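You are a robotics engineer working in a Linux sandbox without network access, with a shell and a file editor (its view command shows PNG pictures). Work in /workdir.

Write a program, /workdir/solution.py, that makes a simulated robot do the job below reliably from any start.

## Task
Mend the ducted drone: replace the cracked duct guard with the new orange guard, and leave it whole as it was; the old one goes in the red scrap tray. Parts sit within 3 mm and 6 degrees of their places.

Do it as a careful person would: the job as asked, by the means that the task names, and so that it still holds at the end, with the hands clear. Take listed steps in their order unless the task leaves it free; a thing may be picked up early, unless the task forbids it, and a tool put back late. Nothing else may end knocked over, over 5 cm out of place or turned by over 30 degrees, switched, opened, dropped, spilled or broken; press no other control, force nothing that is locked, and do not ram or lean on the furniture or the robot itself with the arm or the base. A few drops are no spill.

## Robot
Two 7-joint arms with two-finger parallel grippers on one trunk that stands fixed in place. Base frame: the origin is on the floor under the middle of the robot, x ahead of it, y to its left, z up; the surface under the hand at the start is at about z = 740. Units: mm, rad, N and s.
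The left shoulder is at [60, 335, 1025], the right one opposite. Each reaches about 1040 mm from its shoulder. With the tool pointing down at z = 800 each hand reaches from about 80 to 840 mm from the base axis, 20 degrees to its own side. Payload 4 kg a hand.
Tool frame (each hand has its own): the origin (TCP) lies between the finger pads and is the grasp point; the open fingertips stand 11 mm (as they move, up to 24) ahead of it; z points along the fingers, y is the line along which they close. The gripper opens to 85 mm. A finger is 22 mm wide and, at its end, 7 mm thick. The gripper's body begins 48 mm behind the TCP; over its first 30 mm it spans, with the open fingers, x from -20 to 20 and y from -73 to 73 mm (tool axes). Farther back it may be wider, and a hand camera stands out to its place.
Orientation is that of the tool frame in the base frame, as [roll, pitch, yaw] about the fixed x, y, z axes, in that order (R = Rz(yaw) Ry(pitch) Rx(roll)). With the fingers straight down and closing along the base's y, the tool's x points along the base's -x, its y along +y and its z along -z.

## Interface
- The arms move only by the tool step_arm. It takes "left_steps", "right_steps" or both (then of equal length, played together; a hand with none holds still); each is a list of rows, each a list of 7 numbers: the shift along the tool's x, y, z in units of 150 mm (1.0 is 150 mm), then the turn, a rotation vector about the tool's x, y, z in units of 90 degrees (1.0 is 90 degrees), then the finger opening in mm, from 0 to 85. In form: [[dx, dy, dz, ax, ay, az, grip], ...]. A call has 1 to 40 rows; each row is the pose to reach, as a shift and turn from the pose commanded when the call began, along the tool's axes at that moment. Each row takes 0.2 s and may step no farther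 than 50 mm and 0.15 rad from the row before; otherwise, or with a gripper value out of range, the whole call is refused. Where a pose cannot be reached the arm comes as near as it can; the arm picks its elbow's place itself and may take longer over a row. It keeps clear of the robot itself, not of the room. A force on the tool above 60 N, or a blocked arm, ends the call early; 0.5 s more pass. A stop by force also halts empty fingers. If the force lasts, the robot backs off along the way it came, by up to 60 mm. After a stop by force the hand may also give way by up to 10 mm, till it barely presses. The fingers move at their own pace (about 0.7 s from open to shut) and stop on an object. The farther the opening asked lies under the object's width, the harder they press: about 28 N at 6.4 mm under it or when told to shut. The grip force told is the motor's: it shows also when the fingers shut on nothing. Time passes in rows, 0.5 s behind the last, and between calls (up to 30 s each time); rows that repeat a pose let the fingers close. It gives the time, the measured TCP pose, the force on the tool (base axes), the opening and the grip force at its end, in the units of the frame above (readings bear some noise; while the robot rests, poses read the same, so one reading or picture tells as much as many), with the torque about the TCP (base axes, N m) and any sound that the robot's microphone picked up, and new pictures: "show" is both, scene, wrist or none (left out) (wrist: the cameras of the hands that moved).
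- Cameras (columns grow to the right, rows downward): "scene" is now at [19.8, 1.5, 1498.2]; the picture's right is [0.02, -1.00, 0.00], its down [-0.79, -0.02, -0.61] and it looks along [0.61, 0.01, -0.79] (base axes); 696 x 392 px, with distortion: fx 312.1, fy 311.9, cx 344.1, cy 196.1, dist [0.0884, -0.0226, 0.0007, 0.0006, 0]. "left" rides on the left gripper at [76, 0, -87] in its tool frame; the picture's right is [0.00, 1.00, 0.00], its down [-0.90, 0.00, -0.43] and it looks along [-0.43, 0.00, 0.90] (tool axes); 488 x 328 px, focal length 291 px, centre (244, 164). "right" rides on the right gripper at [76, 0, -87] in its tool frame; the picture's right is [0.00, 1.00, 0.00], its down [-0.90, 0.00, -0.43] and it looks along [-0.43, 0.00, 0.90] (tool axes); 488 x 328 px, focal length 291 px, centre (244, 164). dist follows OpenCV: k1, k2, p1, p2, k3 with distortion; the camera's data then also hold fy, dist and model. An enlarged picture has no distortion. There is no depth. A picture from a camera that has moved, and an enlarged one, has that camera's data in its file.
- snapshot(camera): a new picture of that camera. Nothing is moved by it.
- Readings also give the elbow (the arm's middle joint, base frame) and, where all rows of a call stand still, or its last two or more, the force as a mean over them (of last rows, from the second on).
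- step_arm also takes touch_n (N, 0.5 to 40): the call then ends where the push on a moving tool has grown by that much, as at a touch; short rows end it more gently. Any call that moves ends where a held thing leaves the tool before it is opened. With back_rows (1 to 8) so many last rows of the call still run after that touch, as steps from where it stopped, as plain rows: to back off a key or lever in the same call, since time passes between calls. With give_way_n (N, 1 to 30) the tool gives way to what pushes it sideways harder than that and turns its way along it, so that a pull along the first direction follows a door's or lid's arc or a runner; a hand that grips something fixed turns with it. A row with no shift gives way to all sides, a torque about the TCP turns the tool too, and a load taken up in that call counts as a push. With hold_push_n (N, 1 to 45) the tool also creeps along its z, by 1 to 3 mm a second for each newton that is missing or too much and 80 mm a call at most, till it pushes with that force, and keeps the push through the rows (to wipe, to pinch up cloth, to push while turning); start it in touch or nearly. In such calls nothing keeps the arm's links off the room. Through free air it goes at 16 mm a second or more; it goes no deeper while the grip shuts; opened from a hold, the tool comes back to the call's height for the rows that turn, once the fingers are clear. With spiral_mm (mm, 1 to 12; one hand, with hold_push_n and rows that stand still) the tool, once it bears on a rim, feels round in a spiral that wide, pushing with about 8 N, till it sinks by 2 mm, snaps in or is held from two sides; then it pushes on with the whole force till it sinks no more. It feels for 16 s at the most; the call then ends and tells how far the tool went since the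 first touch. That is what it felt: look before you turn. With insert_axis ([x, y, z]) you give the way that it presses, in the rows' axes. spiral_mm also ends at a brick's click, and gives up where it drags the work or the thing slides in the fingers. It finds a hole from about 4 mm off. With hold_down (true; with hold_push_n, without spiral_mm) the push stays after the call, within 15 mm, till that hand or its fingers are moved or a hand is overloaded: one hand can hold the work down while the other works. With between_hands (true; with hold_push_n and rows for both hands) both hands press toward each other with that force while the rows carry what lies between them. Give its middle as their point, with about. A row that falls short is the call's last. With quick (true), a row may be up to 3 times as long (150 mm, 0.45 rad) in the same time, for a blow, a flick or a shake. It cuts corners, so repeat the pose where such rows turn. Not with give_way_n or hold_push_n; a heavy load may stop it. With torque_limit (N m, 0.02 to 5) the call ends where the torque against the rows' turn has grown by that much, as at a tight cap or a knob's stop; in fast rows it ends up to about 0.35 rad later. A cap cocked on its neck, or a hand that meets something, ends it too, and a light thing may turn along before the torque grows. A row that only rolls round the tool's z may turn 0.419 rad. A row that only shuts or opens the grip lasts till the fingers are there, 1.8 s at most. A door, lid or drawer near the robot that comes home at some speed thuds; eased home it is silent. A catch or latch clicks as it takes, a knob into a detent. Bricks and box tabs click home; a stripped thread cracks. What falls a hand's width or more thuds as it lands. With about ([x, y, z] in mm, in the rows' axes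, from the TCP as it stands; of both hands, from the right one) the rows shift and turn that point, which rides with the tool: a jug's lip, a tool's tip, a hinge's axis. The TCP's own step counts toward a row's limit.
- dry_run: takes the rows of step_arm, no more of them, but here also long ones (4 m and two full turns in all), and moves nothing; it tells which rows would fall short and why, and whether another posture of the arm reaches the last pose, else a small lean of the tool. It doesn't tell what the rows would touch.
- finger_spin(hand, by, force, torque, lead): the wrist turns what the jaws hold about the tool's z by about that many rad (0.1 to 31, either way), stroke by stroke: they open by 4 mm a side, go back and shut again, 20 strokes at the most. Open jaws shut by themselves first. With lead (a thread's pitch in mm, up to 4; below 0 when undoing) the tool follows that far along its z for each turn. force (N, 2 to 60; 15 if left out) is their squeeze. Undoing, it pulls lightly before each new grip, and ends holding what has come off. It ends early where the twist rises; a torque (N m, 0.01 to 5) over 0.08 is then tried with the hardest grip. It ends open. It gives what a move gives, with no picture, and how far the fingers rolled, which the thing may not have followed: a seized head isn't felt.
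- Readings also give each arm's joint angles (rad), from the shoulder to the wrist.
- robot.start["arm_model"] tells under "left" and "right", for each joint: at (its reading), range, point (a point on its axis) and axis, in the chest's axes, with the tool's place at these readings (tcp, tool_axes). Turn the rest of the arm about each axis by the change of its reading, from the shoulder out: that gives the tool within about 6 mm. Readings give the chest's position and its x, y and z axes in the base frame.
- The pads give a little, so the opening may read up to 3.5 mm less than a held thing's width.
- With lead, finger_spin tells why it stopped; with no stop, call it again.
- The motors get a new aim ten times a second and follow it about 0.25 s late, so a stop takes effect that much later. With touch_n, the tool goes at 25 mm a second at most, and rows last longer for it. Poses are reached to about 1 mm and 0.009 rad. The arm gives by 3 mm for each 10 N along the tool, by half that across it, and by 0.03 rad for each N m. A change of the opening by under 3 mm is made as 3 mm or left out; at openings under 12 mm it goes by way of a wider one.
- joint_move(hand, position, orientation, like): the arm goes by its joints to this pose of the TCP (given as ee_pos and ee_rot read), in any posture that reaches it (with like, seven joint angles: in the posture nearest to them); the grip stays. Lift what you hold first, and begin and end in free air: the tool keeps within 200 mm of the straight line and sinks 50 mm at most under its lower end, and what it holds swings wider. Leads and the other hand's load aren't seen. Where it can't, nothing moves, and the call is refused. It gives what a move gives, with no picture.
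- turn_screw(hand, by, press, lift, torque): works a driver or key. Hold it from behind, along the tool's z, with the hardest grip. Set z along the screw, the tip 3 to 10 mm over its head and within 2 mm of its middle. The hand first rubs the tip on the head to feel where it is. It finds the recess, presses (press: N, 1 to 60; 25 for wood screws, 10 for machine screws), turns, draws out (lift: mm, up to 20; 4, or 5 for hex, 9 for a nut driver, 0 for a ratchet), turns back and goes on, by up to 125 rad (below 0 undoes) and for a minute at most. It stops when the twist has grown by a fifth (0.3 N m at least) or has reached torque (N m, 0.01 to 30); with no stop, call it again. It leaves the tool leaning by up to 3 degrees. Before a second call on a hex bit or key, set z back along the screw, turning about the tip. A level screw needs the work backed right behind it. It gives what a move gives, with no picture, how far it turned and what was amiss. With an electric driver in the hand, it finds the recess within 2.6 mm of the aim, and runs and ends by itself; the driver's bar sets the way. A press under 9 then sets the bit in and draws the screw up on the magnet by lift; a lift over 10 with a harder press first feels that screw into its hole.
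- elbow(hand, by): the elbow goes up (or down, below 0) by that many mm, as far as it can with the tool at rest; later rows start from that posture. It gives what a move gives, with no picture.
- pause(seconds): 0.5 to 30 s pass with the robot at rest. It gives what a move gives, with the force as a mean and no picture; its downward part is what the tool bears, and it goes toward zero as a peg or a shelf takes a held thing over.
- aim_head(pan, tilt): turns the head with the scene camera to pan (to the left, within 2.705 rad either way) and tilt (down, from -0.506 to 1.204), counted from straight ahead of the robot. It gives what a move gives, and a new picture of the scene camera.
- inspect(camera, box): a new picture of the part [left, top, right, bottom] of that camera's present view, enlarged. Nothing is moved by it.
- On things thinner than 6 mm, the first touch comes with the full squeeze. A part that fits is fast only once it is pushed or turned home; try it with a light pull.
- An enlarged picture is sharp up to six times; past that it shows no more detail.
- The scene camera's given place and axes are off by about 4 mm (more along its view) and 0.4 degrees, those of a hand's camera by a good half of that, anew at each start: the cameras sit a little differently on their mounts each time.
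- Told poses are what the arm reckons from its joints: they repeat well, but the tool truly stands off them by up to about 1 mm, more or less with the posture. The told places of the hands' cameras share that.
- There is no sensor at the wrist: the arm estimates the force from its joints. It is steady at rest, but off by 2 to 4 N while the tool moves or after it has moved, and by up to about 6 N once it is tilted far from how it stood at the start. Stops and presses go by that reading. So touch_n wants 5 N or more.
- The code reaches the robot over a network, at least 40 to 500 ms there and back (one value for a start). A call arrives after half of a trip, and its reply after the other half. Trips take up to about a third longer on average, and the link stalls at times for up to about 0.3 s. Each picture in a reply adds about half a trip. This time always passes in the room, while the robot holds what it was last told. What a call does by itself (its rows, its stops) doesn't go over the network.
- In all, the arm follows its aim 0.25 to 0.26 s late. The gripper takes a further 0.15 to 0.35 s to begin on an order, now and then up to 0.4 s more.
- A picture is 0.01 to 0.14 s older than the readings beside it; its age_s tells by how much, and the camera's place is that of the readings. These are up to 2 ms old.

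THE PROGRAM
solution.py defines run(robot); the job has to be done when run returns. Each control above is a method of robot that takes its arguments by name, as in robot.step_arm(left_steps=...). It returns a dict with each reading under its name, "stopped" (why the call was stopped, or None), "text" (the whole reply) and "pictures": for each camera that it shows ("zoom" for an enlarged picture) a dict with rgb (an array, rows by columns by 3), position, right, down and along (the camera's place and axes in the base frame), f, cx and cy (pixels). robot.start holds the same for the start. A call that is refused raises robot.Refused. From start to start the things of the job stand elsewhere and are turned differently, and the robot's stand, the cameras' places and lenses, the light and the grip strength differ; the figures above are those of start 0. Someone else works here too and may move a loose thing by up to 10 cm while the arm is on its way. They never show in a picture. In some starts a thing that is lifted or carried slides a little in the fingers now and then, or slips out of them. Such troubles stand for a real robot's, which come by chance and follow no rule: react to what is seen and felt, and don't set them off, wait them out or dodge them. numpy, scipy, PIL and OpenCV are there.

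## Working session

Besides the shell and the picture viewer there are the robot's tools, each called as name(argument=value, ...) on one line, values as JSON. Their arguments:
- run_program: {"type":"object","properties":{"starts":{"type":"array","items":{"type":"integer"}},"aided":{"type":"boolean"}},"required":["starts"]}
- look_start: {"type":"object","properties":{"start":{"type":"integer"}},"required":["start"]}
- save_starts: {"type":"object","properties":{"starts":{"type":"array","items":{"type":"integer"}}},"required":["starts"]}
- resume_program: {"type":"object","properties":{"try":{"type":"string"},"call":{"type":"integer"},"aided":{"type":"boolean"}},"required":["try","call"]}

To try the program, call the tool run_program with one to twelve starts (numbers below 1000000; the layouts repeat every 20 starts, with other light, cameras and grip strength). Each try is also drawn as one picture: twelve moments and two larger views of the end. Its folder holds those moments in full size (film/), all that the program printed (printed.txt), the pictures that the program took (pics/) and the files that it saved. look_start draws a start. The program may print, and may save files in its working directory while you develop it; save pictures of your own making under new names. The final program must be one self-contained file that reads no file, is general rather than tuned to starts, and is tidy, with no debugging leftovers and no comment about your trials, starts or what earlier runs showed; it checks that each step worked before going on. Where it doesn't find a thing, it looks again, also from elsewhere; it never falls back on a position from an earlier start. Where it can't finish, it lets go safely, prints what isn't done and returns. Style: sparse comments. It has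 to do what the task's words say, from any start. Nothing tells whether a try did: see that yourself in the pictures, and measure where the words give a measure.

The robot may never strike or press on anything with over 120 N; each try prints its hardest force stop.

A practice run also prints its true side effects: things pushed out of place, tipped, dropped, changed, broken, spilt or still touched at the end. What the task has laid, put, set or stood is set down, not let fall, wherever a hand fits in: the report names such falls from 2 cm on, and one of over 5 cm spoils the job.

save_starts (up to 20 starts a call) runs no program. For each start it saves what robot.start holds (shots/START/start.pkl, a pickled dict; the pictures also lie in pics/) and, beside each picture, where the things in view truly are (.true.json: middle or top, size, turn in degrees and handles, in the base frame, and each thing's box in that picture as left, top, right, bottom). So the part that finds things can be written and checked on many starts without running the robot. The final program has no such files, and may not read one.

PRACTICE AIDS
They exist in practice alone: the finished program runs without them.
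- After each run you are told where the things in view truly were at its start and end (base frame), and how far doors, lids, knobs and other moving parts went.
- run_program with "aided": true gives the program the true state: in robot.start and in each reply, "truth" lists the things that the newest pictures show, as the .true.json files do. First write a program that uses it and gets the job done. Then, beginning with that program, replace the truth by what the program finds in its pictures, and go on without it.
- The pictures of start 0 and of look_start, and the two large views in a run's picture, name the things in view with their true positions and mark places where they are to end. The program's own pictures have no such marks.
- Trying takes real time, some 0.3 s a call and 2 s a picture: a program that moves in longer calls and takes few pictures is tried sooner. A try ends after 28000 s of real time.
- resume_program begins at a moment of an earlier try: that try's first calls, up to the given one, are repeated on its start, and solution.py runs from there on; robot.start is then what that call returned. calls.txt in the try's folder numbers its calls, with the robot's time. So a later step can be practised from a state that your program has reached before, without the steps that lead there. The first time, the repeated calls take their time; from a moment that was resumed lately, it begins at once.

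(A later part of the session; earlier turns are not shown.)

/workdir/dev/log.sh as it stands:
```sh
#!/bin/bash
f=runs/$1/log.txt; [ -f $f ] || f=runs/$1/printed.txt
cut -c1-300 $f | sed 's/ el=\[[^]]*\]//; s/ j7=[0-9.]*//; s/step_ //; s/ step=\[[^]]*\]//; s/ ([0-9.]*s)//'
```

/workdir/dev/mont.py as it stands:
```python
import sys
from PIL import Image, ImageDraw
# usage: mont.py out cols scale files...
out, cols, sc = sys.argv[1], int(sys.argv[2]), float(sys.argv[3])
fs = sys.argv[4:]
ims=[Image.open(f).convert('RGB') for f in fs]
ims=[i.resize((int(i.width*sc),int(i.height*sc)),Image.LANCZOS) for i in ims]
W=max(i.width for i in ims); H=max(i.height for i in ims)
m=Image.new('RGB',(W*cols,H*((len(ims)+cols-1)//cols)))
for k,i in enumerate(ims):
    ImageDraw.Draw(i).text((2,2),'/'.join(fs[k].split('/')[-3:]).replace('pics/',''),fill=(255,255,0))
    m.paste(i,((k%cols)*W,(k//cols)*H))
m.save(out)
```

run_program(starts=[4,5,15,17,18,19,20,21,22,23,30,36], aided=true)

```text
start 4: the program ran to its end; ended at 532 s after 291 calls; force stops 0; side effects: none; picture: runs/018_start4/film.png
truly, at the start (base frame, mm): orange guard middle [568.0, 157.0, 760.0], turned 136.0 degrees; green propeller middle [715.0, -112.0, 803.0], turned -90.0 degrees; white propeller middle [715.0, -22.0, 803.0], turned -90.0 degrees; green propeller middle [625.0, -22.0, 803.0], turned -90.0 degrees; white propeller middle [625.0, -112.0, 803.0], turned -90.0 degrees; blue camera canopy middle [670.0, -60.0, 815.0], turned -90.0 degrees; cracked duct guard middle [670.0, -60.0, 793.0], turned -90.0 degrees; red scrap tray top [675.0, -310.0, 752.0], turned -90.0 degrees; red scrap tray middle [675.0, -310.0, 759.0], turned -90.0 degrees; ducted drone middle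 [670.0, -60.0, 778.0], turned -90.0 degrees; beige repair board middle [705.0, -60.0, 744.0], turned -90.0 degrees
truly, at the end (base frame, mm): orange guard middle [671.0, -60.0, 793.0], turned 90.0 degrees; green propeller middle [716.0, -111.0, 803.0], turned -89.0 degrees; white propeller middle [716.0, -21.0, 803.0], turned -91.0 degrees; green propeller middle [626.0, -21.0, 803.0], turned -90.0 degrees; white propeller middle [626.0, -111.0, 803.0], turned -90.0 degrees; blue camera canopy middle [671.0, -60.0, 815.0], turned -90.0 degrees; cracked duct guard middle [676.0, -310.0, 764.0], turned -90.0 degrees; red scrap tray top [675.0, -310.0, 752.0], turned -90.0 degrees; green swab tube middle [525.0, 655.0, 780.0], turned -90.0 degrees; red scrap tray middle [675.0, -310.0, 759.0], turned -90.0 degrees; blue spray bottle middle [525.0, 720.0, 787.0], turned -90.0 degrees
Once more, as the right arm does not reach far enough
Once more, as the right arm does not reach far enough
Once more, as the right arm does not reach far enough
Once more, as the right arm does not reach far enough
Once more, as the right arm does not reach far enough

start 5: the program ran to its end; ended at 877 s after 420 calls; force stops 0; side effects: none; picture: runs/018_start5/film.png
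truly, at the start (base frame, mm): orange guard middle [591.0, 230.0, 760.0], turned -49.0 degrees; green propeller middle [715.0, -62.0, 803.0], turned -90.0 degrees; white propeller middle [715.0, 28.0, 803.0], turned -90.0 degrees; green propeller middle [625.0, 28.0, 803.0], turned -90.0 degrees; white propeller middle [625.0, -62.0, 803.0], turned -90.0 degrees; blue camera canopy middle [670.0, -10.0, 815.0], turned -90.0 degrees; cracked duct guard middle [670.0, -10.0, 793.0], turned -90.0 degrees; red scrap tray top [675.0, -260.0, 752.0], turned -90.0 degrees; red scrap tray middle [675.0, -260.0, 759.0], turned -90.0 degrees; ducted drone middle [670.0, -10.0, 778.0], turned -90.0 degrees; beige repair board middle [705.0, -10.0, 744.0], turned -90.0 degrees
truly, at the end (base frame, mm): orange guard middle [670.0, -10.0, 793.0], turned -90.0 degrees; green propeller middle [716.0, -61.0, 803.0], turned -90.0 degrees; white propeller middle [716.0, 29.0, 803.0], turned -90.0 degrees; green propeller middle [626.0, 29.0, 803.0], turned -90.0 degrees; white propeller middle [626.0, -61.0, 803.0], turned -90.0 degrees; blue camera canopy middle [671.0, -9.0, 815.0], turned -90.0 degrees; cracked duct guard middle [677.0, -259.0, 764.0], turned -90.0 degrees; red scrap tray top [675.0, -260.0, 752.0], turned -90.0 degrees; red scrap tray middle [675.0, -260.0, 759.0], turned -90.0 degrees; green swab tube middle [525.0, 705.0, 780.0], turned -90.0 degrees
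Once more, as the left arm was stopped: stopped in row 10 (left hand): the held thing left the tool; the commanded pose is now the measured one
Once more, as the drone cannot be made out from close by
Once more, as the drone cannot be made out from close by
Once more, as the right arm does not reach far enough
Once more, as the right arm does not reach far enough
Once more, as the right arm does not reach far enough
Once more, as the right arm does not reach far enough
Once more, as the right arm does not reach far enough

start 15: the program ran to its end; ended at 163 s after 86 calls; force stops 0; side effects: none; picture: runs/018_start15/film.png
truly, at the start (base frame, mm): orange guard middle [603.0, 81.0, 760.0], turned -158.0 degrees; green propeller middle [665.0, -162.0, 803.0], turned -90.0 degrees; white propeller middle [665.0, -72.0, 803.0], turned -90.0 degrees; green propeller middle [575.0, -72.0, 803.0], turned -90.0 degrees; white propeller middle [575.0, -162.0, 803.0], turned -90.0 degrees; blue camera canopy middle [620.0, -110.0, 815.0], turned -90.0 degrees; cracked duct guard middle [620.0, -110.0, 793.0], turned -90.0 degrees; red scrap tray top [625.0, -360.0, 752.0], turned -90.0 degrees; red scrap tray middle [625.0, -360.0, 759.0], turned -90.0 degrees; ducted drone middle [620.0, -110.0, 778.0], turned -90.0 degrees; beige repair board middle [655.0, -110.0, 744.0], turned -90.0 degrees
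truly, at the end (base frame, mm): orange guard middle [603.0, 81.0, 760.0], turned -158.0 degrees; green propeller middle [429.0, 38.0, 748.0], turned -62.0 degrees; white propeller middle [665.0, -71.0, 803.0], turned -90.0 degrees; green propeller middle [436.0, -273.0, 748.0], turned -90.0 degrees; white propeller middle [436.0, -63.0, 748.0], turned -91.0 degrees; blue camera canopy middle [435.0, -197.0, 754.0], turned -90.0 degrees; cracked duct guard middle [620.0, -109.0, 793.0], turned -90.0 degrees; red scrap tray top [625.0, -360.0, 752.0], turned -90.0 degrees; green swab tube middle [475.0, 605.0, 780.0], turned -90.0 degrees; red scrap tray middle [625.0, -360.0, 759.0], turned -90.0 degrees; blue spray bottle middle [475.0, 670.0, 787.0], turned -90.0 degrees; ducted drone middle [620.0, -109.0, 778.0], turned -90.0 degrees
Once more, as the green propeller is no longer well held
Not done, as the right arm was stopped: stopped in row 1 (right hand): the held thing left the tool; the commanded pose is now the measured one. Still to do: put the cracked guard in the scrap tray; put the orange guard on; put the canopy on; put the white propeller on; put the green propeller on; put the green propeller on.

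start 17: the program ran to its end; ended at 660 s after 317 calls; force stops 0; side effects: none; picture: runs/018_start17/film.png
truly, at the start (base frame, mm): orange guard middle [592.0, 240.0, 760.0], turned -4.0 degrees; green propeller middle [665.0, -12.0, 803.0], turned -90.0 degrees; white propeller middle [665.0, 78.0, 803.0], turned -90.0 degrees; green propeller middle [575.0, 78.0, 803.0], turned -90.0 degrees; white propeller middle [575.0, -12.0, 803.0], turned -90.0 degrees; blue camera canopy middle [620.0, 40.0, 815.0], turned -90.0 degrees; cracked duct guard middle [620.0, 40.0, 793.0], turned -90.0 degrees; red scrap tray top [625.0, -210.0, 752.0], turned -90.0 degrees; ducted drone middle [620.0, 40.0, 778.0], turned -90.0 degrees; red scrap tray middle [625.0, -210.0, 759.0], turned -90.0 degrees; beige repair board middle [655.0, 40.0, 744.0], turned -90.0 degrees
truly, at the end (base frame, mm): orange guard middle [615.0, 70.0, 805.0], turned 0.0 degrees; green propeller middle [441.0, -91.0, 748.0], turned -89.0 degrees; white propeller middle [432.0, 210.0, 748.0], turned -90.0 degrees; green propeller middle [431.0, 130.0, 748.0], turned -90.0 degrees; white propeller middle [441.0, -10.0, 748.0], turned -90.0 degrees; blue camera canopy middle [441.0, 67.0, 754.0], turned -88.0 degrees; cracked duct guard middle [626.0, -211.0, 764.0], turned -90.0 degrees; red scrap tray top [625.0, -210.0, 752.0], turned -90.0 degrees; red scrap tray middle [625.0, -210.0, 759.0], turned -90.0 degrees; green swab tube middle [475.0, 755.0, 780.0], turned -90.0 degrees
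Once more, as the drone cannot be made out from close by
Once more, as the drone cannot be made out from close by
Once more, as the drone cannot be made out from close by
Once more, as the left arm was stopped: stopped in row 21 (left hand): the held thing left the tool; the commanded pose is now the measured one
Not done, as the orange guard is not to be seen. Still to do: put the orange guard on; put the canopy on; put the white propeller on; put the green propeller on; put the green propeller on; put the white propeller on.

start 18: the program ran to its end; ended at 485 s after 263 calls; force stops 0; side effects: none; picture: runs/018_start18/film.png
truly, at the start (base frame, mm): orange guard middle [508.0, 240.0, 760.0], turned -109.0 degrees; green propeller middle [615.0, -62.0, 803.0], turned -90.0 degrees; white propeller middle [615.0, 28.0, 803.0], turned -90.0 degrees; green propeller middle [525.0, 28.0, 803.0], turned -90.0 degrees; white propeller middle [525.0, -62.0, 803.0], turned -90.0 degrees; blue camera canopy middle [570.0, -10.0, 815.0], turned -90.0 degrees; cracked duct guard middle [570.0, -10.0, 793.0], turned -90.0 degrees; red scrap tray top [575.0, -260.0, 752.0], turned -90.0 degrees; red scrap tray middle [575.0, -260.0, 759.0], turned -90.0 degrees; ducted drone middle [570.0, -10.0, 778.0], turned -90.0 degrees; beige repair board middle [605.0, -10.0, 744.0], turned -90.0 degrees
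truly, at the end (base frame, mm): orange guard middle [571.0, -10.0, 793.0], turned -180.0 degrees; green propeller middle [616.0, -62.0, 803.0], turned -90.0 degrees; white propeller middle [615.0, 28.0, 803.0], turned -90.0 degrees; green propeller middle [525.0, 28.0, 803.0], turned -90.0 degrees; white propeller middle [526.0, -62.0, 803.0], turned -90.0 degrees; blue camera canopy middle [570.0, -10.0, 815.0], turned -90.0 degrees; cracked duct guard middle [576.0, -261.0, 764.0], turned -90.0 degrees; red scrap tray top [575.0, -260.0, 752.0], turned -90.0 degrees; red scrap tray middle [575.0, -260.0, 759.0], turned -90.0 degrees; green swab tube middle [425.0, 705.0, 780.0], turned -90.0 degrees
Once more, as the right arm was stopped: stopped in row 11 (right hand): the held thing left the tool; the commanded pose is now the measured one
Once more, as the right arm does not reach far enough
Once more, as the right arm does not reach far enough
Once more, as the right arm does not reach far enough

start 19: the program ran to its end; ended at 534 s after 289 calls; force stops 0; side effects: none; picture: runs/018_start19/film.png
truly, at the start (base frame, mm): orange guard middle [582.0, 262.0, 760.0], turned 152.0 degrees; green propeller middle [615.0, -62.0, 803.0], turned -90.0 degrees; white propeller middle [615.0, 28.0, 803.0], turned -90.0 degrees; green propeller middle [525.0, 28.0, 803.0], turned -90.0 degrees; white propeller middle [525.0, -62.0, 803.0], turned -90.0 degrees; blue camera canopy middle [570.0, -10.0, 815.0], turned -90.0 degrees; cracked duct guard middle [570.0, -10.0, 793.0], turned -90.0 degrees; red scrap tray top [575.0, -260.0, 752.0], turned -90.0 degrees; red scrap tray middle [575.0, -260.0, 759.0], turned -90.0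 degrees; ducted drone middle [570.0, -10.0, 778.0], turned -90.0 degrees; beige repair board middle [605.0, -10.0, 744.0], turned -90.0 degrees
truly, at the end (base frame, mm): orange guard middle [571.0, -9.0, 793.0], turned 89.0 degrees; green propeller middle [616.0, -61.0, 803.0], turned -90.0 degrees; white propeller middle [616.0, 29.0, 803.0], turned -91.0 degrees; green propeller middle [526.0, 29.0, 803.0], turned -90.0 degrees; white propeller middle [526.0, -61.0, 803.0], turned -90.0 degrees; blue camera canopy middle [571.0, -9.0, 815.0], turned -90.0 degrees; cracked duct guard middle [576.0, -258.0, 764.0], turned -90.0 degrees; red scrap tray top [575.0, -260.0, 752.0], turned -90.0 degrees; red scrap tray middle [575.0, -260.0, 759.0], turned -90.0 degrees; green swab tube middle [425.0, 705.0, 780.0], turned -90.0 degrees
Once more, as the right arm was stopped: stopped in row 12 (right hand): the held thing left the tool; the commanded pose is now the measured one
Once more, as the left arm was stopped: stopped in row 9 (left hand): the held thing left the tool; the commanded pose is now the measured one
Once more, as the right arm does not reach far enough
Once more, as the right arm does not reach far enough
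Once more, as the right arm does not reach far enough
Once more, as the right arm does not reach far enough

start 20: the program ran to its end; ended at 401 s after 202 calls; force stops 0; side effects: none; picture: runs/018_start20/film.png
truly, at the start (base frame, mm): orange guard middle [664.0, 227.0, 760.0], turned -121.0 degrees; green propeller middle [615.0, -62.0, 803.0], turned -90.0 degrees; white propeller middle [615.0, 28.0, 803.0], turned -90.0 degrees; green propeller middle [525.0, 28.0, 803.0], turned -90.0 degrees; white propeller middle [525.0, -62.0, 803.0], turned -90.0 degrees; blue camera canopy middle [570.0, -10.0, 815.0], turned -90.0 degrees; cracked duct guard middle [570.0, -10.0, 793.0], turned -90.0 degrees; red scrap tray top [575.0, -260.0, 752.0], turned -90.0 degrees; ducted drone middle [570.0, -10.0, 778.0], turned -90.0 degrees; beige repair board middle [605.0, -10.0, 744.0], turned -90.0 degrees; red scrap tray middle [575.0, -260.0, 759.0], turned -90.0 degrees
truly, at the end (base frame, mm): orange guard middle [604.0, 94.0, 788.0], turned -155.0 degrees; green propeller middle [384.0, 111.0, 748.0], turned -90.0 degrees; white propeller middle [315.0, -37.0, 748.0], turned -90.0 degrees; green propeller middle [384.0, 31.0, 748.0], turned -90.0 degrees; white propeller middle [385.0, -109.0, 748.0], turned -90.0 degrees; blue camera canopy middle [384.0, -32.0, 754.0], turned -90.0 degrees; cracked duct guard middle [575.0, -260.0, 764.0], turned -90.0 degrees; red scrap tray top [575.0, -260.0, 752.0], turned -90.0 degrees; red scrap tray middle [575.0, -260.0, 759.0], turned -90.0 degrees; green swab tube middle [425.0, 705.0, 780.0], turned -90.0 degrees
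Once more, as the drone cannot be made out from close by
Once more, as the left arm was stopped: stopped in row 14 (left hand): the held thing left the tool; the commanded pose is now the measured one
Not done, as the orange guard is not to be seen. Still to do: put the orange guard on; put the canopy on; put the white propeller on; put the green propeller on; put the green propeller on; put the white propeller on.

start 21: the program ran to its end; ended at 478 s after 263 calls; force stops 0; side effects: none; picture: runs/018_start21/film.png
truly, at the start (base frame, mm): orange guard middle [495.0, 288.0, 760.0], turned 154.0 degrees; green propeller middle [615.0, -62.0, 803.0], turned -90.0 degrees; white propeller middle [615.0, 28.0, 803.0], turned -90.0 degrees; green propeller middle [525.0, 28.0, 803.0], turned -90.0 degrees; white propeller middle [525.0, -62.0, 803.0], turned -90.0 degrees; blue camera canopy middle [570.0, -10.0, 815.0], turned -90.0 degrees; cracked duct guard middle [570.0, -10.0, 793.0], turned -90.0 degrees; red scrap tray top [575.0, -260.0, 752.0], turned -90.0 degrees; red scrap tray middle [575.0, -260.0, 759.0], turned -90.0 degrees; ducted drone middle [570.0, -10.0, 778.0], turned -90.0 degrees; beige repair board middle [605.0, -10.0, 744.0], turned -90.0 degrees
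truly, at the end (base frame, mm): orange guard middle [571.0, -10.0, 793.0], turned 90.0 degrees; green propeller middle [616.0, -61.0, 803.0], turned -89.0 degrees; white propeller middle [615.0, 29.0, 803.0], turned -90.0 degrees; green propeller middle [525.0, 29.0, 803.0], turned -90.0 degrees; white propeller middle [526.0, -61.0, 803.0], turned -90.0 degrees; blue camera canopy middle [570.0, -9.0, 815.0], turned -90.0 degrees; cracked duct guard middle [578.0, -260.0, 764.0], turned -90.0 degrees; red scrap tray top [575.0, -260.0, 752.0], turned -90.0 degrees; red scrap tray middle [575.0, -260.0, 759.0], turned -90.0 degrees; green swab tube middle [425.0, 705.0, 780.0], turned -90.0 degrees; blue spray bottle middle [425.0, 770.0, 787.0], turned -90.0 degrees
Once more, as the right arm does not reach far enough
Once more, as the right arm does not reach far enough
Once more, as the right arm does not reach far enough
Once more, as the right arm does not reach far enough

start 22: the program ran to its end; ended at 682 s after 313 calls; force stops 0; side effects: none; picture: runs/018_start22/film.png
truly, at the start (base frame, mm): orange guard middle [590.0, 238.0, 760.0], turned 159.0 degrees; green propeller middle [715.0, -112.0, 803.0], turned -90.0 degrees; white propeller middle [715.0, -22.0, 803.0], turned -90.0 degrees; green propeller middle [625.0, -22.0, 803.0], turned -90.0 degrees; white propeller middle [625.0, -112.0, 803.0], turned -90.0 degrees; blue camera canopy middle [670.0, -60.0, 815.0], turned -90.0 degrees; cracked duct guard middle [670.0, -60.0, 793.0], turned -90.0 degrees; red scrap tray top [675.0, -310.0, 752.0], turned -90.0 degrees; ducted drone middle [670.0, -60.0, 778.0], turned -90.0 degrees; beige repair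 board middle [705.0, -60.0, 744.0], turned -90.0 degrees; red scrap tray middle [675.0, -310.0, 759.0], turned -90.0 degrees
truly, at the end (base frame, mm): orange guard middle [588.0, 236.0, 760.0], turned 160.0 degrees; green propeller middle [482.0, 43.0, 748.0], turned -89.0 degrees; white propeller middle [414.0, -97.0, 748.0], turned -91.0 degrees; green propeller middle [482.0, -176.0, 748.0], turned -90.0 degrees; white propeller middle [483.0, -36.0, 748.0], turned -91.0 degrees; blue camera canopy middle [481.0, -100.0, 754.0], turned -90.0 degrees; cracked duct guard middle [676.0, -310.0, 764.0], turned -90.0 degrees; red scrap tray top [675.0, -310.0, 752.0], turned -90.0 degrees; green swab tube middle [525.0, 655.0, 780.0], turned -90.0 degrees; red scrap tray middle [675.0, -310.0, 759.0], turned -90.0 degrees; blue spray bottle middle [525.0, 720.0, 787.0], turned -90.0 degrees
Once more, as the drone cannot be made out from close by
Once more, as the drone cannot be made out from close by
Once more, as the drone cannot be made out from close by
Once more, as the drone cannot be made out from close by
Not done, as the orange guard could not be brought to its place. Still to do: put the orange guard on; put the canopy on; put the white propeller on; put the green propeller on; put the green propeller on; put the white propeller on.

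start 23: the program ran to its end; ended at 446 s after 280 calls; force stops 0; side effects: none; picture: runs/018_start23/film.png
truly, at the start (base frame, mm): orange guard middle [465.0, 342.0, 760.0], turned -153.0 degrees; green propeller middle [615.0, 38.0, 803.0], turned -90.0 degrees; white propeller middle [615.0, 128.0, 803.0], turned -90.0 degrees; green propeller middle [525.0, 128.0, 803.0], turned -90.0 degrees; white propeller middle [525.0, 38.0, 803.0], turned -90.0 degrees; blue camera canopy middle [570.0, 90.0, 815.0], turned -90.0 degrees; cracked duct guard middle [570.0, 90.0, 793.0], turned -90.0 degrees; red scrap tray top [575.0, -160.0, 752.0], turned -90.0 degrees; red scrap tray middle [575.0, -160.0, 759.0], turned -90.0 degrees; ducted drone middle [570.0, 90.0, 778.0], turned -90.0 degrees; beige repair board middle [605.0, 90.0, 744.0], turned -90.0 degrees
truly, at the end (base frame, mm): orange guard middle [571.0, 89.0, 793.0], turned -180.0 degrees; green propeller middle [615.0, 38.0, 803.0], turned -90.0 degrees; white propeller middle [615.0, 128.0, 803.0], turned -90.0 degrees; green propeller middle [525.0, 128.0, 803.0], turned -90.0 degrees; white propeller middle [525.0, 38.0, 803.0], turned -90.0 degrees; blue camera canopy middle [570.0, 90.0, 815.0], turned -89.0 degrees; cracked duct guard middle [577.0, -160.0, 764.0], turned -90.0 degrees; red scrap tray top [575.0, -160.0, 752.0], turned -90.0 degrees; red scrap tray middle [575.0, -160.0, 759.0], turned -90.0 degrees; ducted drone middle [570.0, 90.0, 778.0], turned -90.0 degrees; beige repair board middle [605.0, 90.0, 744.0], turned -90.0 degrees
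Once more, as the left arm was stopped: stopped in row 19 (left hand): the held thing left the tool; the commanded pose is now the measured one
Once more, as the left arm does not reach far enough
Once more, as the left arm does not reach far enough

start 30: the program ran to its end; ended at 414 s after 260 calls; force stops 0; side effects: none; picture: runs/018_start30/film.png
truly, at the start (base frame, mm): orange guard middle [624.0, 266.0, 760.0], turned 77.0 degrees; green propeller middle [715.0, 38.0, 803.0], turned -90.0 degrees; white propeller middle [715.0, 128.0, 803.0], turned -90.0 degrees; green propeller middle [625.0, 128.0, 803.0], turned -90.0 degrees; white propeller middle [625.0, 38.0, 803.0], turned -90.0 degrees; blue camera canopy middle [670.0, 90.0, 815.0], turned -90.0 degrees; cracked duct guard middle [670.0, 90.0, 793.0], turned -90.0 degrees; red scrap tray top [675.0, -160.0, 752.0], turned -90.0 degrees; ducted drone middle [670.0, 90.0, 778.0], turned -90.0 degrees; beige repair board middle [705.0, 90.0, 744.0], turned -90.0 degrees; red scrap tray middle [675.0, -160.0, 759.0], turned -90.0 degrees
truly, at the end (base frame, mm): orange guard middle [670.0, 90.0, 793.0], turned 90.0 degrees; green propeller middle [715.0, 38.0, 803.0], turned -89.0 degrees; white propeller middle [716.0, 128.0, 803.0], turned -90.0 degrees; green propeller middle [626.0, 128.0, 803.0], turned -90.0 degrees; white propeller middle [625.0, 38.0, 803.0], turned -90.0 degrees; blue camera canopy middle [670.0, 90.0, 815.0], turned -89.0 degrees; cracked duct guard middle [677.0, -160.0, 764.0], turned -90.0 degrees; red scrap tray top [675.0, -160.0, 752.0], turned -90.0 degrees; red scrap tray middle [675.0, -160.0, 759.0], turned -90.0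 degrees
Once more, as the left arm does not reach far enough
Once more, as the left arm does not reach far enough
Once more, as the left arm does not reach far enough
Once more, as the left arm does not reach far enough

start 36: the program ran to its end; ended at 462 s after 266 calls; force stops 0; side effects: none; picture: runs/018_start36/film.png
truly, at the start (base frame, mm): orange guard middle [577.0, 307.0, 760.0], turned 101.0 degrees; green propeller middle [715.0, -12.0, 803.0], turned -90.0 degrees; white propeller middle [715.0, 78.0, 803.0], turned -90.0 degrees; green propeller middle [625.0, 78.0, 803.0], turned -90.0 degrees; white propeller middle [625.0, -12.0, 803.0], turned -90.0 degrees; blue camera canopy middle [670.0, 40.0, 815.0], turned -90.0 degrees; cracked duct guard middle [670.0, 40.0, 793.0], turned -90.0 degrees; red scrap tray top [675.0, -210.0, 752.0], turned -90.0 degrees; ducted drone middle [670.0, 40.0, 778.0], turned -90.0 degrees; red scrap tray middle [675.0, -210.0, 759.0], turned -90.0 degrees; beige repair board middle [705.0, 40.0, 744.0], turned -90.0 degrees
truly, at the end (base frame, mm): orange guard middle [671.0, 39.0, 793.0], turned 90.0 degrees; green propeller middle [716.0, -12.0, 803.0], turned -90.0 degrees; white propeller middle [716.0, 78.0, 803.0], turned -90.0 degrees; green propeller middle [626.0, 78.0, 803.0], turned -90.0 degrees; white propeller middle [626.0, -12.0, 803.0], turned -90.0 degrees; blue camera canopy middle [671.0, 40.0, 815.0], turned -89.0 degrees; cracked duct guard middle [676.0, -210.0, 764.0], turned -90.0 degrees; red scrap tray top [675.0, -210.0, 752.0], turned -90.0 degrees; red scrap tray middle [675.0, -210.0, 759.0], turned -90.0 degrees
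Once more, as the left arm does not reach far enough
Once more, as the left arm does not reach far enough
Once more, as the left arm does not reach far enough
Once more, as the left arm does not reach far enough
Once more, as the left arm does not reach far enough
```

```bash
cd /workdir && dev/log.sh 018_start21 | grep -n -B9 -A6 "does not reach" | head -44 | cut -c1-220
```

```text
199-   m61 @141 white propeller+0 q=0.78 [616.39, 36.37, 812.74, 29.8, 0.55] TRUE [616.0, 29.0] z=812.0 yaw=-90.0 tilt=0
200-   m62 @141 drone+1 q=0.74 [571.16, -9.53, 780.99, 0.14, 0.01] TRUE [570.0, -10.0] z=748.0 yaw=-90.0 tilt=0
201-#142 t=276.7 r rows=1 p=[617.5, 35.6, 835.4] F=[0.2, 0.4, 2.1] op=12.0 gf=26.3 
202-#143 t=277.7 r rows=1 p=[617.5, 35.5, 835.1] F=[-0.2, 0.3, 1.7] op=12.0 gf=25.6 
203-#144 t=279.9 r rows=7 p=[617.2, 35.9, 828.9] F=[0.3, -0.3, 2.6] op=12.0 gf=25.9 
204-   m63 @145 white propeller+0 q=0.67 [616.06, 35.88, 797.1, 29.87, 0.36] TRUE [615.0, 29.0] z=796.0 yaw=-90.0 tilt=1
205-#146 t=282.8 r rows=7 p=[616.8, 35.7, 827.0] F=[-5.0, -4.0, 19.8] op=12.0 gf=25.8  heard: snap
206-#147 t=285.4 r rows=5 p=[616.8, 35.7, 827.1] F=[1.0, -0.7, 1.5] op=25.7 gf=0.1 
207-#148 t=286.9 r rows=3 p=[617.2, 35.2, 839.9] F=[0.4, -0.1, 1.0] op=25.7 gf=0.1 
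208:!! Trouble in fit : the right arm does not reach far enough
209:Once more, as the right arm does not reach far enough
210-== recover white propeller [([615.0, 29.0, 803.0], [795.0, 811.0], -90.0, 0), ([382.0, -111.0, 748.0], [740.0, 756.0], -90.0, 0)]
211-#150 t=289.4 r rows=5 p=[617.2, 35.2, 839.9] F=[0.3, -0.2, 1.0] op=37.7 gf=0.0 
212-#151 t=291.0 r rows=4 p=[617.0, 35.5, 870.0] F=[0.9, 0.1, 0.6] op=37.7 gf=0.1 
213-== search white propeller
214-#152 t=292.4 r rows=2 p=[616.8, 36.0, 919.8] F=[-0.1, 0.0, 0.7] op=37.7 gf=0.0 
215-#153 t=296.6 joint r rows=0 p=[400.0, -379.7, 999.7] F=[0.3, 0.7, 1.9] op=37.7 gf=0.0 
--
237-#173 t=326.5 r rows=1 p=[617.9, -54.7, 834.8] F=[0.6, -0.4, 1.2] op=12.0 gf=25.9 
238-#174 t=327.5 r rows=1 p=[617.8, -54.6, 834.8] F=[0.6, -0.4, 1.2] op=12.0 gf=25.9 
239-#175 t=328.5 r rows=1 p=[617.9, -54.7, 834.8] F=[0.7, -0.3, 1.2] op=12.0 gf=25.6 
240-#176 t=329.6 r rows=1 p=[617.9, -54.7, 834.8] F=[0.6, -0.4, 1.2] op=12.0 gf=25.6 
241-#177 t=331.6 r rows=6 p=[617.5, -54.4, 828.6] F=[0.1, 0.1, 0.8] op=12.0 gf=25.6 
242-   m68 @178 green propeller+0 q=0.68 [615.98, -54.51, 797.54, 30.91, 0.24] TRUE [615.0, -61.0] z=797.0 yaw=-89.0 tilt=1
243-#179 t=334.4 r rows=7 p=[617.3, -54.2, 826.6] F=[-6.6, -4.0, 20.4] op=12.0 gf=25.6  heard: snap
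244-#180 t=337.1 r rows=5 p=[617.3, -54.2, 826.6] F=[0.6, 0.4, 1.2] op=25.7 gf=0.1 
245-#181 t=338.6 r rows=3 p=[617.3, -54.4, 839.9] F=[-0.6, -0.1, 1.0] op=25.7 gf=0.0 
246:!! Trouble in fit : the right arm does not reach far enough
247:Once more, as the right arm does not reach far enough
248-== recover green propeller [([615.0, -61.0, 803.0], [795.0, 811.0], -89.0, 0), ([381.0, 28.0, 748.0], [740.0, 756.0], -90.0, 0)]
249-#183 t=341.5 r rows=5 p=[617.2, -54.2, 839.4] F=[-0.6, 0.1, 0.8] op=37.7 gf=0.1 
250-#184 t=343.1 r rows=4 p=[617.5, -53.4, 870.1] F=[-0.1, 0.2, 0.9] op=37.7 gf=0.1 
251-== search green propeller
252-#185 t=344.4 r rows=2 p=[617.3, -53.4, 919.2] F=[0.7, -0.3, 0.3] op=37.7 gf=0.1 
253-#186 t=347.8 joint r rows=0 p=[399.6, -380.3, 999.9] F=[0.4, 0.0, 0.6] op=37.7 gf=0.0 
--
266-   m71 @198 green propeller+0 q=0.72 [523.09, 42.01, 813.52, 29.76, 0.24] TRUE [522.0, 35.0] z=814.0 yaw=-90.0 tilt=0
267-   m72 @198 drone+3 q=0.71 [571.23, -8.76, 780.69, 0.15, 0.05] TRUE [570.0, -9.0] z=748.0 yaw=-90.0 tilt=0
268-#199 t=369.6 r rows=1 p=[526.5, 35.7, 835.9] F=[1.5, 0.0, 1.0] op=12.0 gf=26.0 
269-#200 t=370.7 r rows=1 p=[526.4, 35.5, 835.4] F=[1.6, 0.3, 0.6] op=12.0 gf=26.0 
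270-#201 t=372.9 r rows=7 p=[527.0, 35.7, 828.8] F=[1.2, 0.5, 1.2] op=12.0 gf=25.7 
271-   m73 @202 green propeller+0 q=0.74 [526.25, 36.23, 797.45, 30.38, 0.24] TRUE [525.0, 29.0] z=798.0 yaw=-90.0 tilt=1
272-#203 t=375.7 r rows=7 p=[527.2, 35.5, 825.8] F=[-4.3, -5.2, 21.7] op=12.0 gf=25.6  heard: snap
273-#204 t=378.4 r rows=5 p=[527.3, 35.5, 825.8] F=[0.9, -0.1, 0.7] op=25.7 gf=0.1 
```

```bash
cd /workdir && dev/log.sh 018_start22 | grep -n -A22 "== fit left orange" | head -30 | cut -c1-200
```

```text
187:== fit left orange guard
188-#132 t=202.3 l rows=18 p=[623.1, -60.0, 858.1] F=[1.7, 0.0, 0.8] op=25.7 gf=32.0 
189-   m62 @133 orange guard+0 q=0.72 [669.89, -60.51, 826.64, -0.76, 0.2] TRUE [670.0, -60.0] z=827.0 yaw=89.0 tilt=0
190-   m63 @133 drone+0 q=0.19 [659.71, -66.24, 780.01, -3.16, 0.01] TRUE [670.0, -60.0] z=748.0 yaw=-90.0 tilt=0
191-== search drone
192-#134 t=208.6 l rows=27 p=[333.6, 380.5, 841.7] F=[0.6, 0.4, 1.0] op=25.7 gf=31.9 
193-   m64 @135 drone+0 q=0.65 [662.26, -60.28, 774.84, -0.28, 0.74] 
194-#136 t=216.6 l rows=26 p=[611.5, -59.7, 857.4] F=[2.0, 0.4, -0.1] op=25.7 gf=31.9 
195-   m65 @137 orange guard+0 q=0.73 [657.99, -59.79, 825.13, -0.19, 0.1] TRUE [658.0, -60.0] z=825.0 yaw=90.0 tilt=0
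196-   m66 @137 drone+0 q=0.12 [646.65, -59.84, 780.44, -0.24, 0.02] TRUE [670.0, -60.0] z=748.0 yaw=-90.0 tilt=0
197-== search drone
198-#138 t=222.7 l rows=26 p=[333.0, 379.8, 842.8] F=[1.4, -0.3, 1.5] op=25.7 gf=31.9 
199-   m67 @139 drone+0 q=0.64 [662.38, -60.34, 774.72, -0.28, 0.74] 
200-#140 t=230.7 l rows=26 p=[610.4, -60.2, 857.7] F=[1.5, 0.3, 0.0] op=25.1 gf=31.3 
201-   m68 @141 orange guard+0 q=0.75 [656.99, -60.19, 825.74, -0.17, 0.22] TRUE [657.0, -60.0] z=826.0 yaw=90.0 tilt=0
202-   m69 @141 drone+0 q=0.14 [645.91, -57.13, 780.91, 1.1, 0.01] TRUE [670.0, -60.0] z=748.0 yaw=-90.0 tilt=0
203-== search drone
204-#142 t=236.8 l rows=26 p=[333.5, 380.3, 843.0] F=[0.1, 0.1, 0.3] op=25.1 gf=31.9 
205-#143 t=237.8 elbow l rows=0 p=[334.5, 380.4, 843.0] F=[1.2, 1.0, -0.5] op=25.1 gf=31.6  left hand out of reach, approached as far as the arm can: row 1
206-   m70 @144 drone+0 q=0.64 [662.33, -60.3, 774.75, -0.26, 0.73] 
207-#145 t=245.7 l rows=26 p=[611.1, -59.8, 857.8] F=[1.1, 0.1, -0.6] op=25.1 gf=31.9 
208-   m71 @146 orange guard+0 q=0.73 [657.6, -60.06, 825.75, -0.18, 0.1] TRUE [657.0, -60.0] z=826.0 yaw=90.0 tilt=0
209-   m72 @146 drone+0 q=0.14 [646.39, -64.15, 780.86, -2.11, 0.01] TRUE [670.0, -60.0] z=748.0 yaw=-90.0 tilt=0
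--
252:== fit left orange guard
253-#178 t=323.8 l rows=18 p=[612.1, -60.2, 857.5] F=[1.1, -1.1, 2.0] op=25.7 gf=31.9 
254-   m82 @179 orange guard+0 q=0.74 [658.01, -60.93, 825.67, -0.98, 0.26] TRUE [658.0, -61.0] z=825.0 yaw=89.0 tilt=0
255-   m83 @179 drone+0 q=0.19 [661.99, -65.09, 780.34, -1.07, 0.07] TRUE [670.0, -60.0] z=748.0 yaw=-90.0 tilt=0
256-== search drone
257-#180 t=329.9 l rows=26 p=[334.1, 380.8, 842.9] F=[1.5, -0.7, -1.0] op=25.7 gf=31.6 
```

```bash
cd /workdir && python dev/mont.py /tmp/t.png 3 1.25 runs/018_start22/m063.jpg runs/018_start22/m066.jpg runs/018_start22/m064.jpg $(for s in 21 23 30; do n=$(grep -A4 "== fit left orange" runs/018_start$s/log.txt | grep -m1 "drone+0" | sed 's/ *m\([0-9]*\).*/\1/'); printf "runs/018_start$s/m%03d.jpg " $n; done); for s in 4 5 17 18 19 20 21 23 30 36; do echo $s; grep -A5 "== fit left orange" runs/018_start$s/log.txt | grep -m1 "drone+0" | cut -c1-200; done
```

```text
4
   m52 @128 drone+0 q=0.51 [670.87, -60.54, 780.11, -0.12, 0.15] step=[1.24, -1.41, 0.32, -0.12, -0.08, 0.23] TRUE [670.0, -60.0] z=748.0 yaw=-90.0 tilt=0 (0.1s)
5
   m46 @122 drone+0 q=0.16 [673.29, -3.47, 782.6, 4.6, 0.09] step=[1.83, 7.44, 1.2, -0.07, 0.05, 4.77] TRUE [670.0, -10.0] z=748.0 yaw=-90.0 tilt=0 (0.3s)
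17
   m46 @124 drone+0 q=0.33 [621.62, 39.45, 779.13, -0.27, 0.09] step=[2.03, -0.09, -0.24, -0.05, 0.07, -0.4] TRUE [620.0, 40.0] z=748.0 yaw=-90.0 tilt=0 (0.2s)
18
   m49 @133 drone+0 q=0.57 [569.6, -9.37, 779.39, 0.2, 0.04] step=[-0.25, 1.21, -1.98, -0.04, 0.0, 0.16] TRUE [570.0, -10.0] z=748.0 yaw=-90.0 tilt=0 (0.1s)
19
   m53 @148 drone+0 q=0.38 [568.11, -9.41, 781.04, -1.12, 0.2] step=[-1.82, 0.67, 0.61, 0.04, 0.2, -1.1] TRUE [570.0, -10.0] z=748.0 yaw=-90.0 tilt=0 (0.1s)
20
   m51 @125 drone+0 q=0.33 [571.01, -8.76, 780.26, 1.71, 0.15] step=[1.23, 1.29, 0.77, -0.04, 0.15, 1.68] TRUE [570.0, -10.0] z=748.0 yaw=-90.0 tilt=0 (0.1s)
21
   m54 @122 drone+0 q=0.49 [569.67, -9.92, 780.05, 0.36, 0.07] step=[-1.68, -0.78, -0.66, 0.03, -0.06, 0.16] TRUE [570.0, -9.0] z=748.0 yaw=-90.0 tilt=0 (0.1s)
23
   m51 @124 drone+0 q=0.35 [573.06, 92.41, 778.81, 2.59, 0.04] step=[3.24, 2.33, -1.55, -0.04, 0.0, 2.53] TRUE [570.0, 90.0] z=748.0 yaw=-90.0 tilt=0 (0.3s)
30
   m48 @122 drone+0 q=0.43 [668.6, 90.09, 781.13, 0.47, 0.08] step=[-1.4, 0.49, 1.01, -0.01, 0.08, 0.58] TRUE [670.0, 90.0] z=748.0 yaw=-90.0 tilt=0 (0.1s)
36
   m52 @124 drone+0 q=0.52 [669.55, 40.44, 779.11, -0.13, 0.12] step=[-0.35, 0.0, -1.96, 0.0, 0.12, -0.35] TRUE [670.0, 40.0] z=748.0 yaw=-90.0 tilt=0 (0.1s)
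```

View /tmp/t.png

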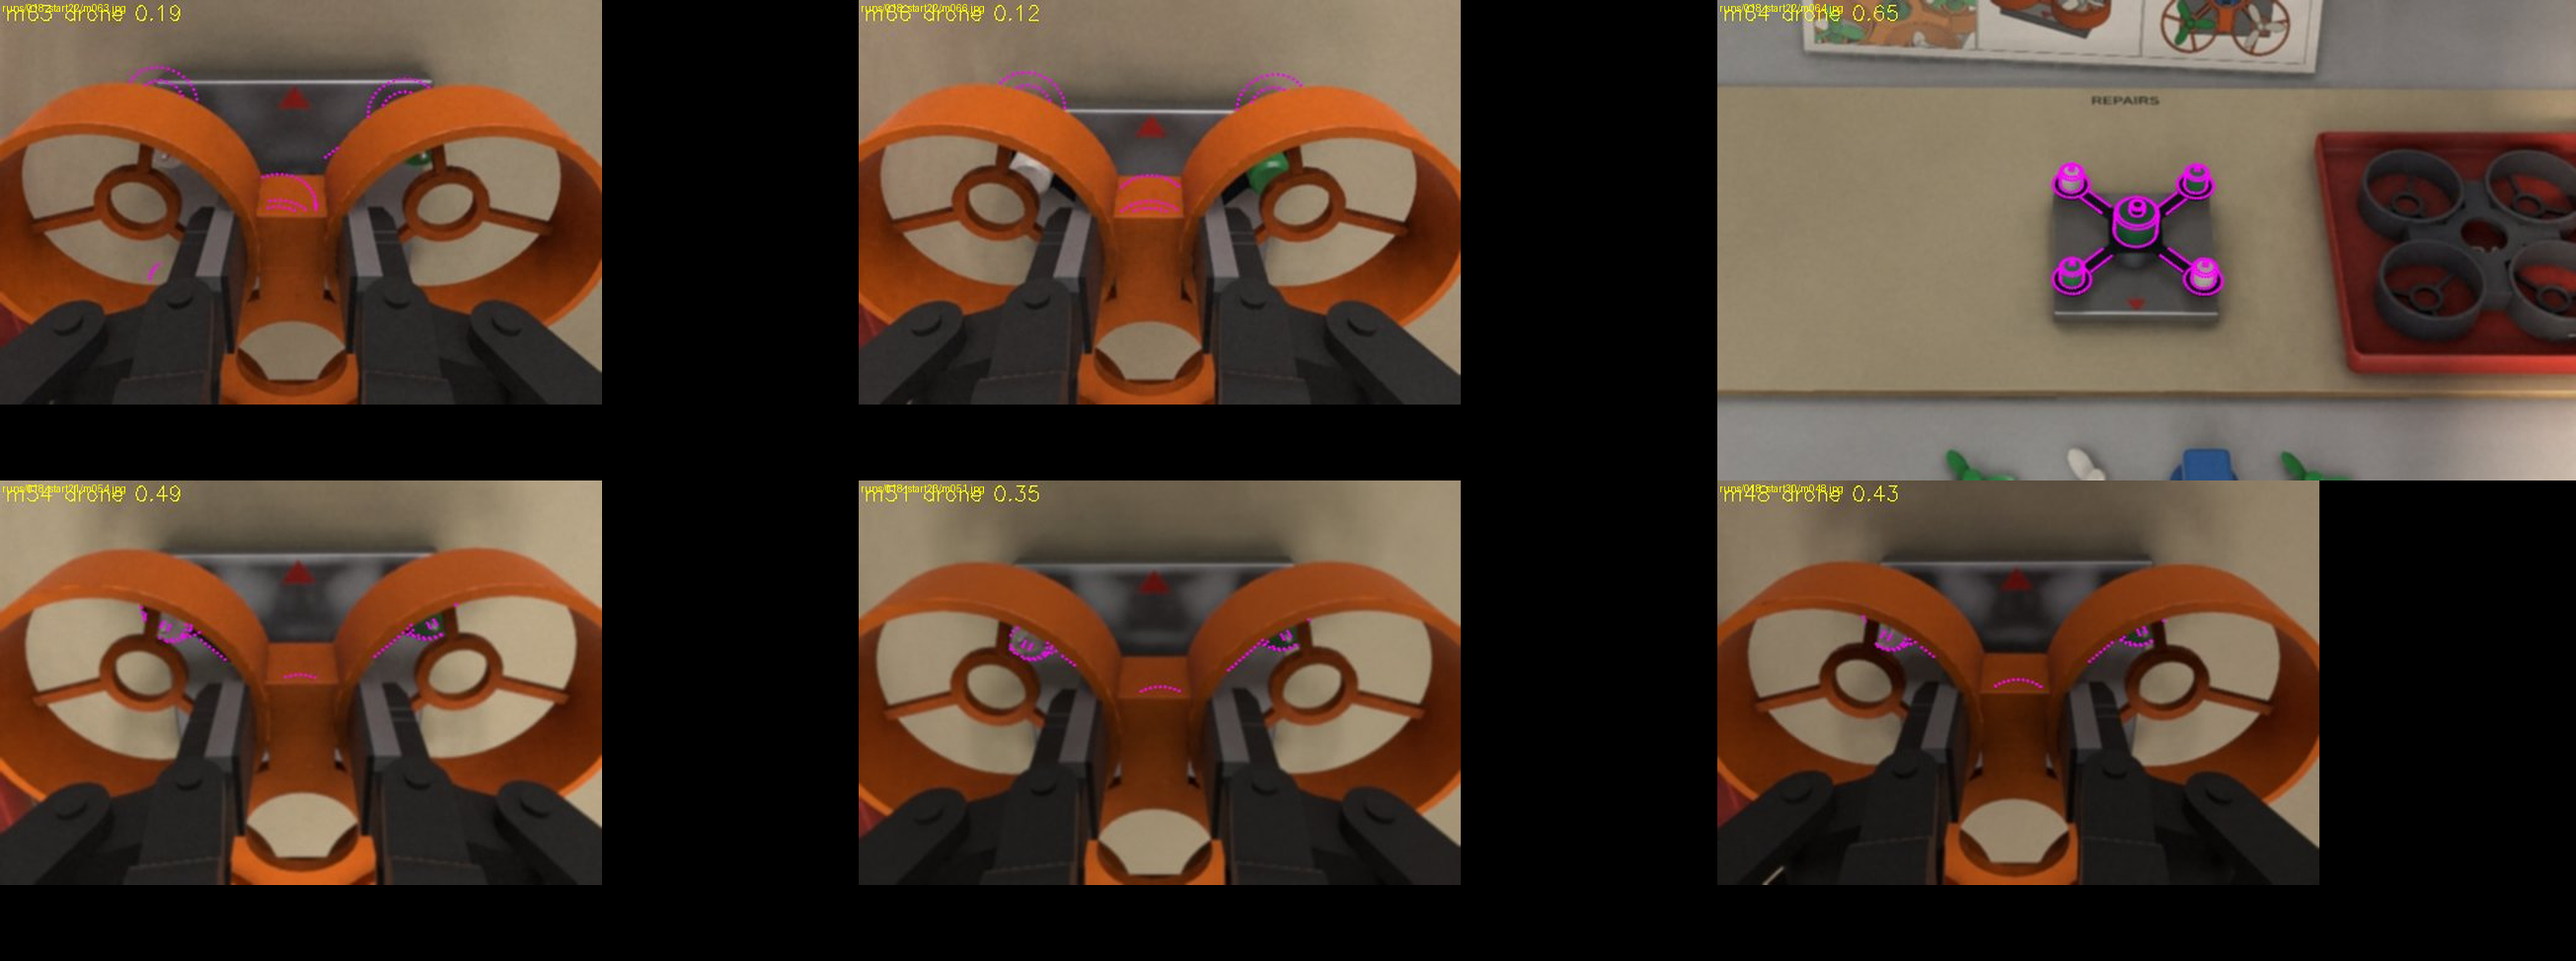

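```bash
cd /workdir && grep -n "^GUARD\|^CANOPY\|^PROP" dev/src_v2/c_job.py; dev/log.sh 015_start9 | grep -A3 "heard: snap" | cut -c1-150 | head -14; dev/log.sh 018_start21 | grep -A3 "heard: snap" | cut -c1-150 | tail -9; grep -n "def let_go" -A5 dev/src_v2/c_job.py;  grep -n "def press" -A6 dev/src_v2/b_arm.py
```

```text
7:CANOPY = Kind(tip=(0, 0, 10), top=28, width=30, open=50, shut=15, entry=7, snaps=True)
8:PROPELLER = Kind(tip=(0, 0, 7.8), top=16, width=12, open=26, shut=0, entry=7, snaps=True)
9:GUARD = Kind(tip=(-45, 0, 8), top=24, width=25, open=38, shut=10, entry=14, snaps=False)
#149 t=244.0 r rows=7 p=[614.4, 36.1, 827.1] F=[-3.9, -4.3, 21.1] op=12.0 gf=35.1  heard: snap
== let_go right
#150 t=246.7 r rows=5 p=[614.4, 36.0, 827.1] F=[2.0, -0.6, 0.7] op=26.4 gf=0.0 
#151 t=248.1 r rows=3 p=[614.7, 35.1, 838.8] F=[2.2, -1.3, 0.0] op=26.4 gf=0.1 
--
#168 t=278.1 r rows=7 p=[615.0, -54.6, 825.3] F=[-5.2, -4.6, 20.6] op=12.0 gf=34.6  heard: snap
== let_go right
#169 t=280.7 r rows=5 p=[615.1, -54.6, 825.3] F=[1.7, 0.7, 0.3] op=26.4 gf=0.0 
#170 t=282.0 r rows=3 p=[615.0, -55.0, 837.1] F=[1.1, 0.3, 0.1] op=26.4 gf=0.1 
--
#192 t=310.8 r rows=7 p=[524.7, 35.9, 826.4] F=[-3.6, -5.6, 21.7] op=12.0 gf=34.7  heard: snap
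== let_go right
#193 t=313.3 r rows=5 p=[524.7, 35.8, 826.4] F=[1.3, 0.2, 1.9] op=26.4 gf=0.1 
#194 t=314.7 r rows=3 p=[524.3, 35.9, 840.1] F=[2.2, -0.6, 0.4] op=26.4 gf=0.0 
#226 t=414.8 r rows=7 p=[526.5, -54.6, 826.8] F=[-6.2, -4.3, 21.6] op=12.0 gf=25.0  heard: snap
#227 t=417.6 r rows=5 p=[526.5, -54.7, 826.8] F=[-0.2, -0.4, 1.3] op=25.7 gf=0.0 
#228 t=419.1 r rows=3 p=[526.5, -54.4, 841.1] F=[1.1, -0.4, 1.3] op=25.7 gf=0.1 
== pick right canopy
--
#248 t=448.2 r rows=7 p=[571.7, -9.2, 832.9] F=[-5.8, -4.6, 20.4] op=30.0 gf=25.4  heard: snap
#249 t=451.1 r rows=5 p=[571.8, -9.3, 832.9] F=[0.2, -0.2, 1.1] op=49.9 gf=0.1 
#250 t=452.7 r rows=4 p=[571.1, -9.6, 856.1] F=[1.1, 0.2, 1.1] op=49.9 gf=0.0 
!! Trouble in fit : the right arm does not reach far enough
229:    def let_go(self, arm):
230-        part, arm.load = arm.load, None
231-        arm.go(grip=part.kind.open, wait=4, contact=True)
232-        arm.go(raised(arm.aim, part.kind.top - part.kind.tip[2] + 18), pace=12)
233-
234-    def set_down(self, arm, target):
116:    def press(self, force, **options):
117-        """Pushes straight down with a steady force."""
118-        self.go(wait=6, contact=True, hold_push_n=force, insert_axis=(-self.aim[2, :3]).tolist(), **options)
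119-        self.aim, self.landings = self.hand, 1
120-
121-    def travel(self, goal, floor, grip=None):
122-        """Rises to the height floor, crosses over and comes down."""
```

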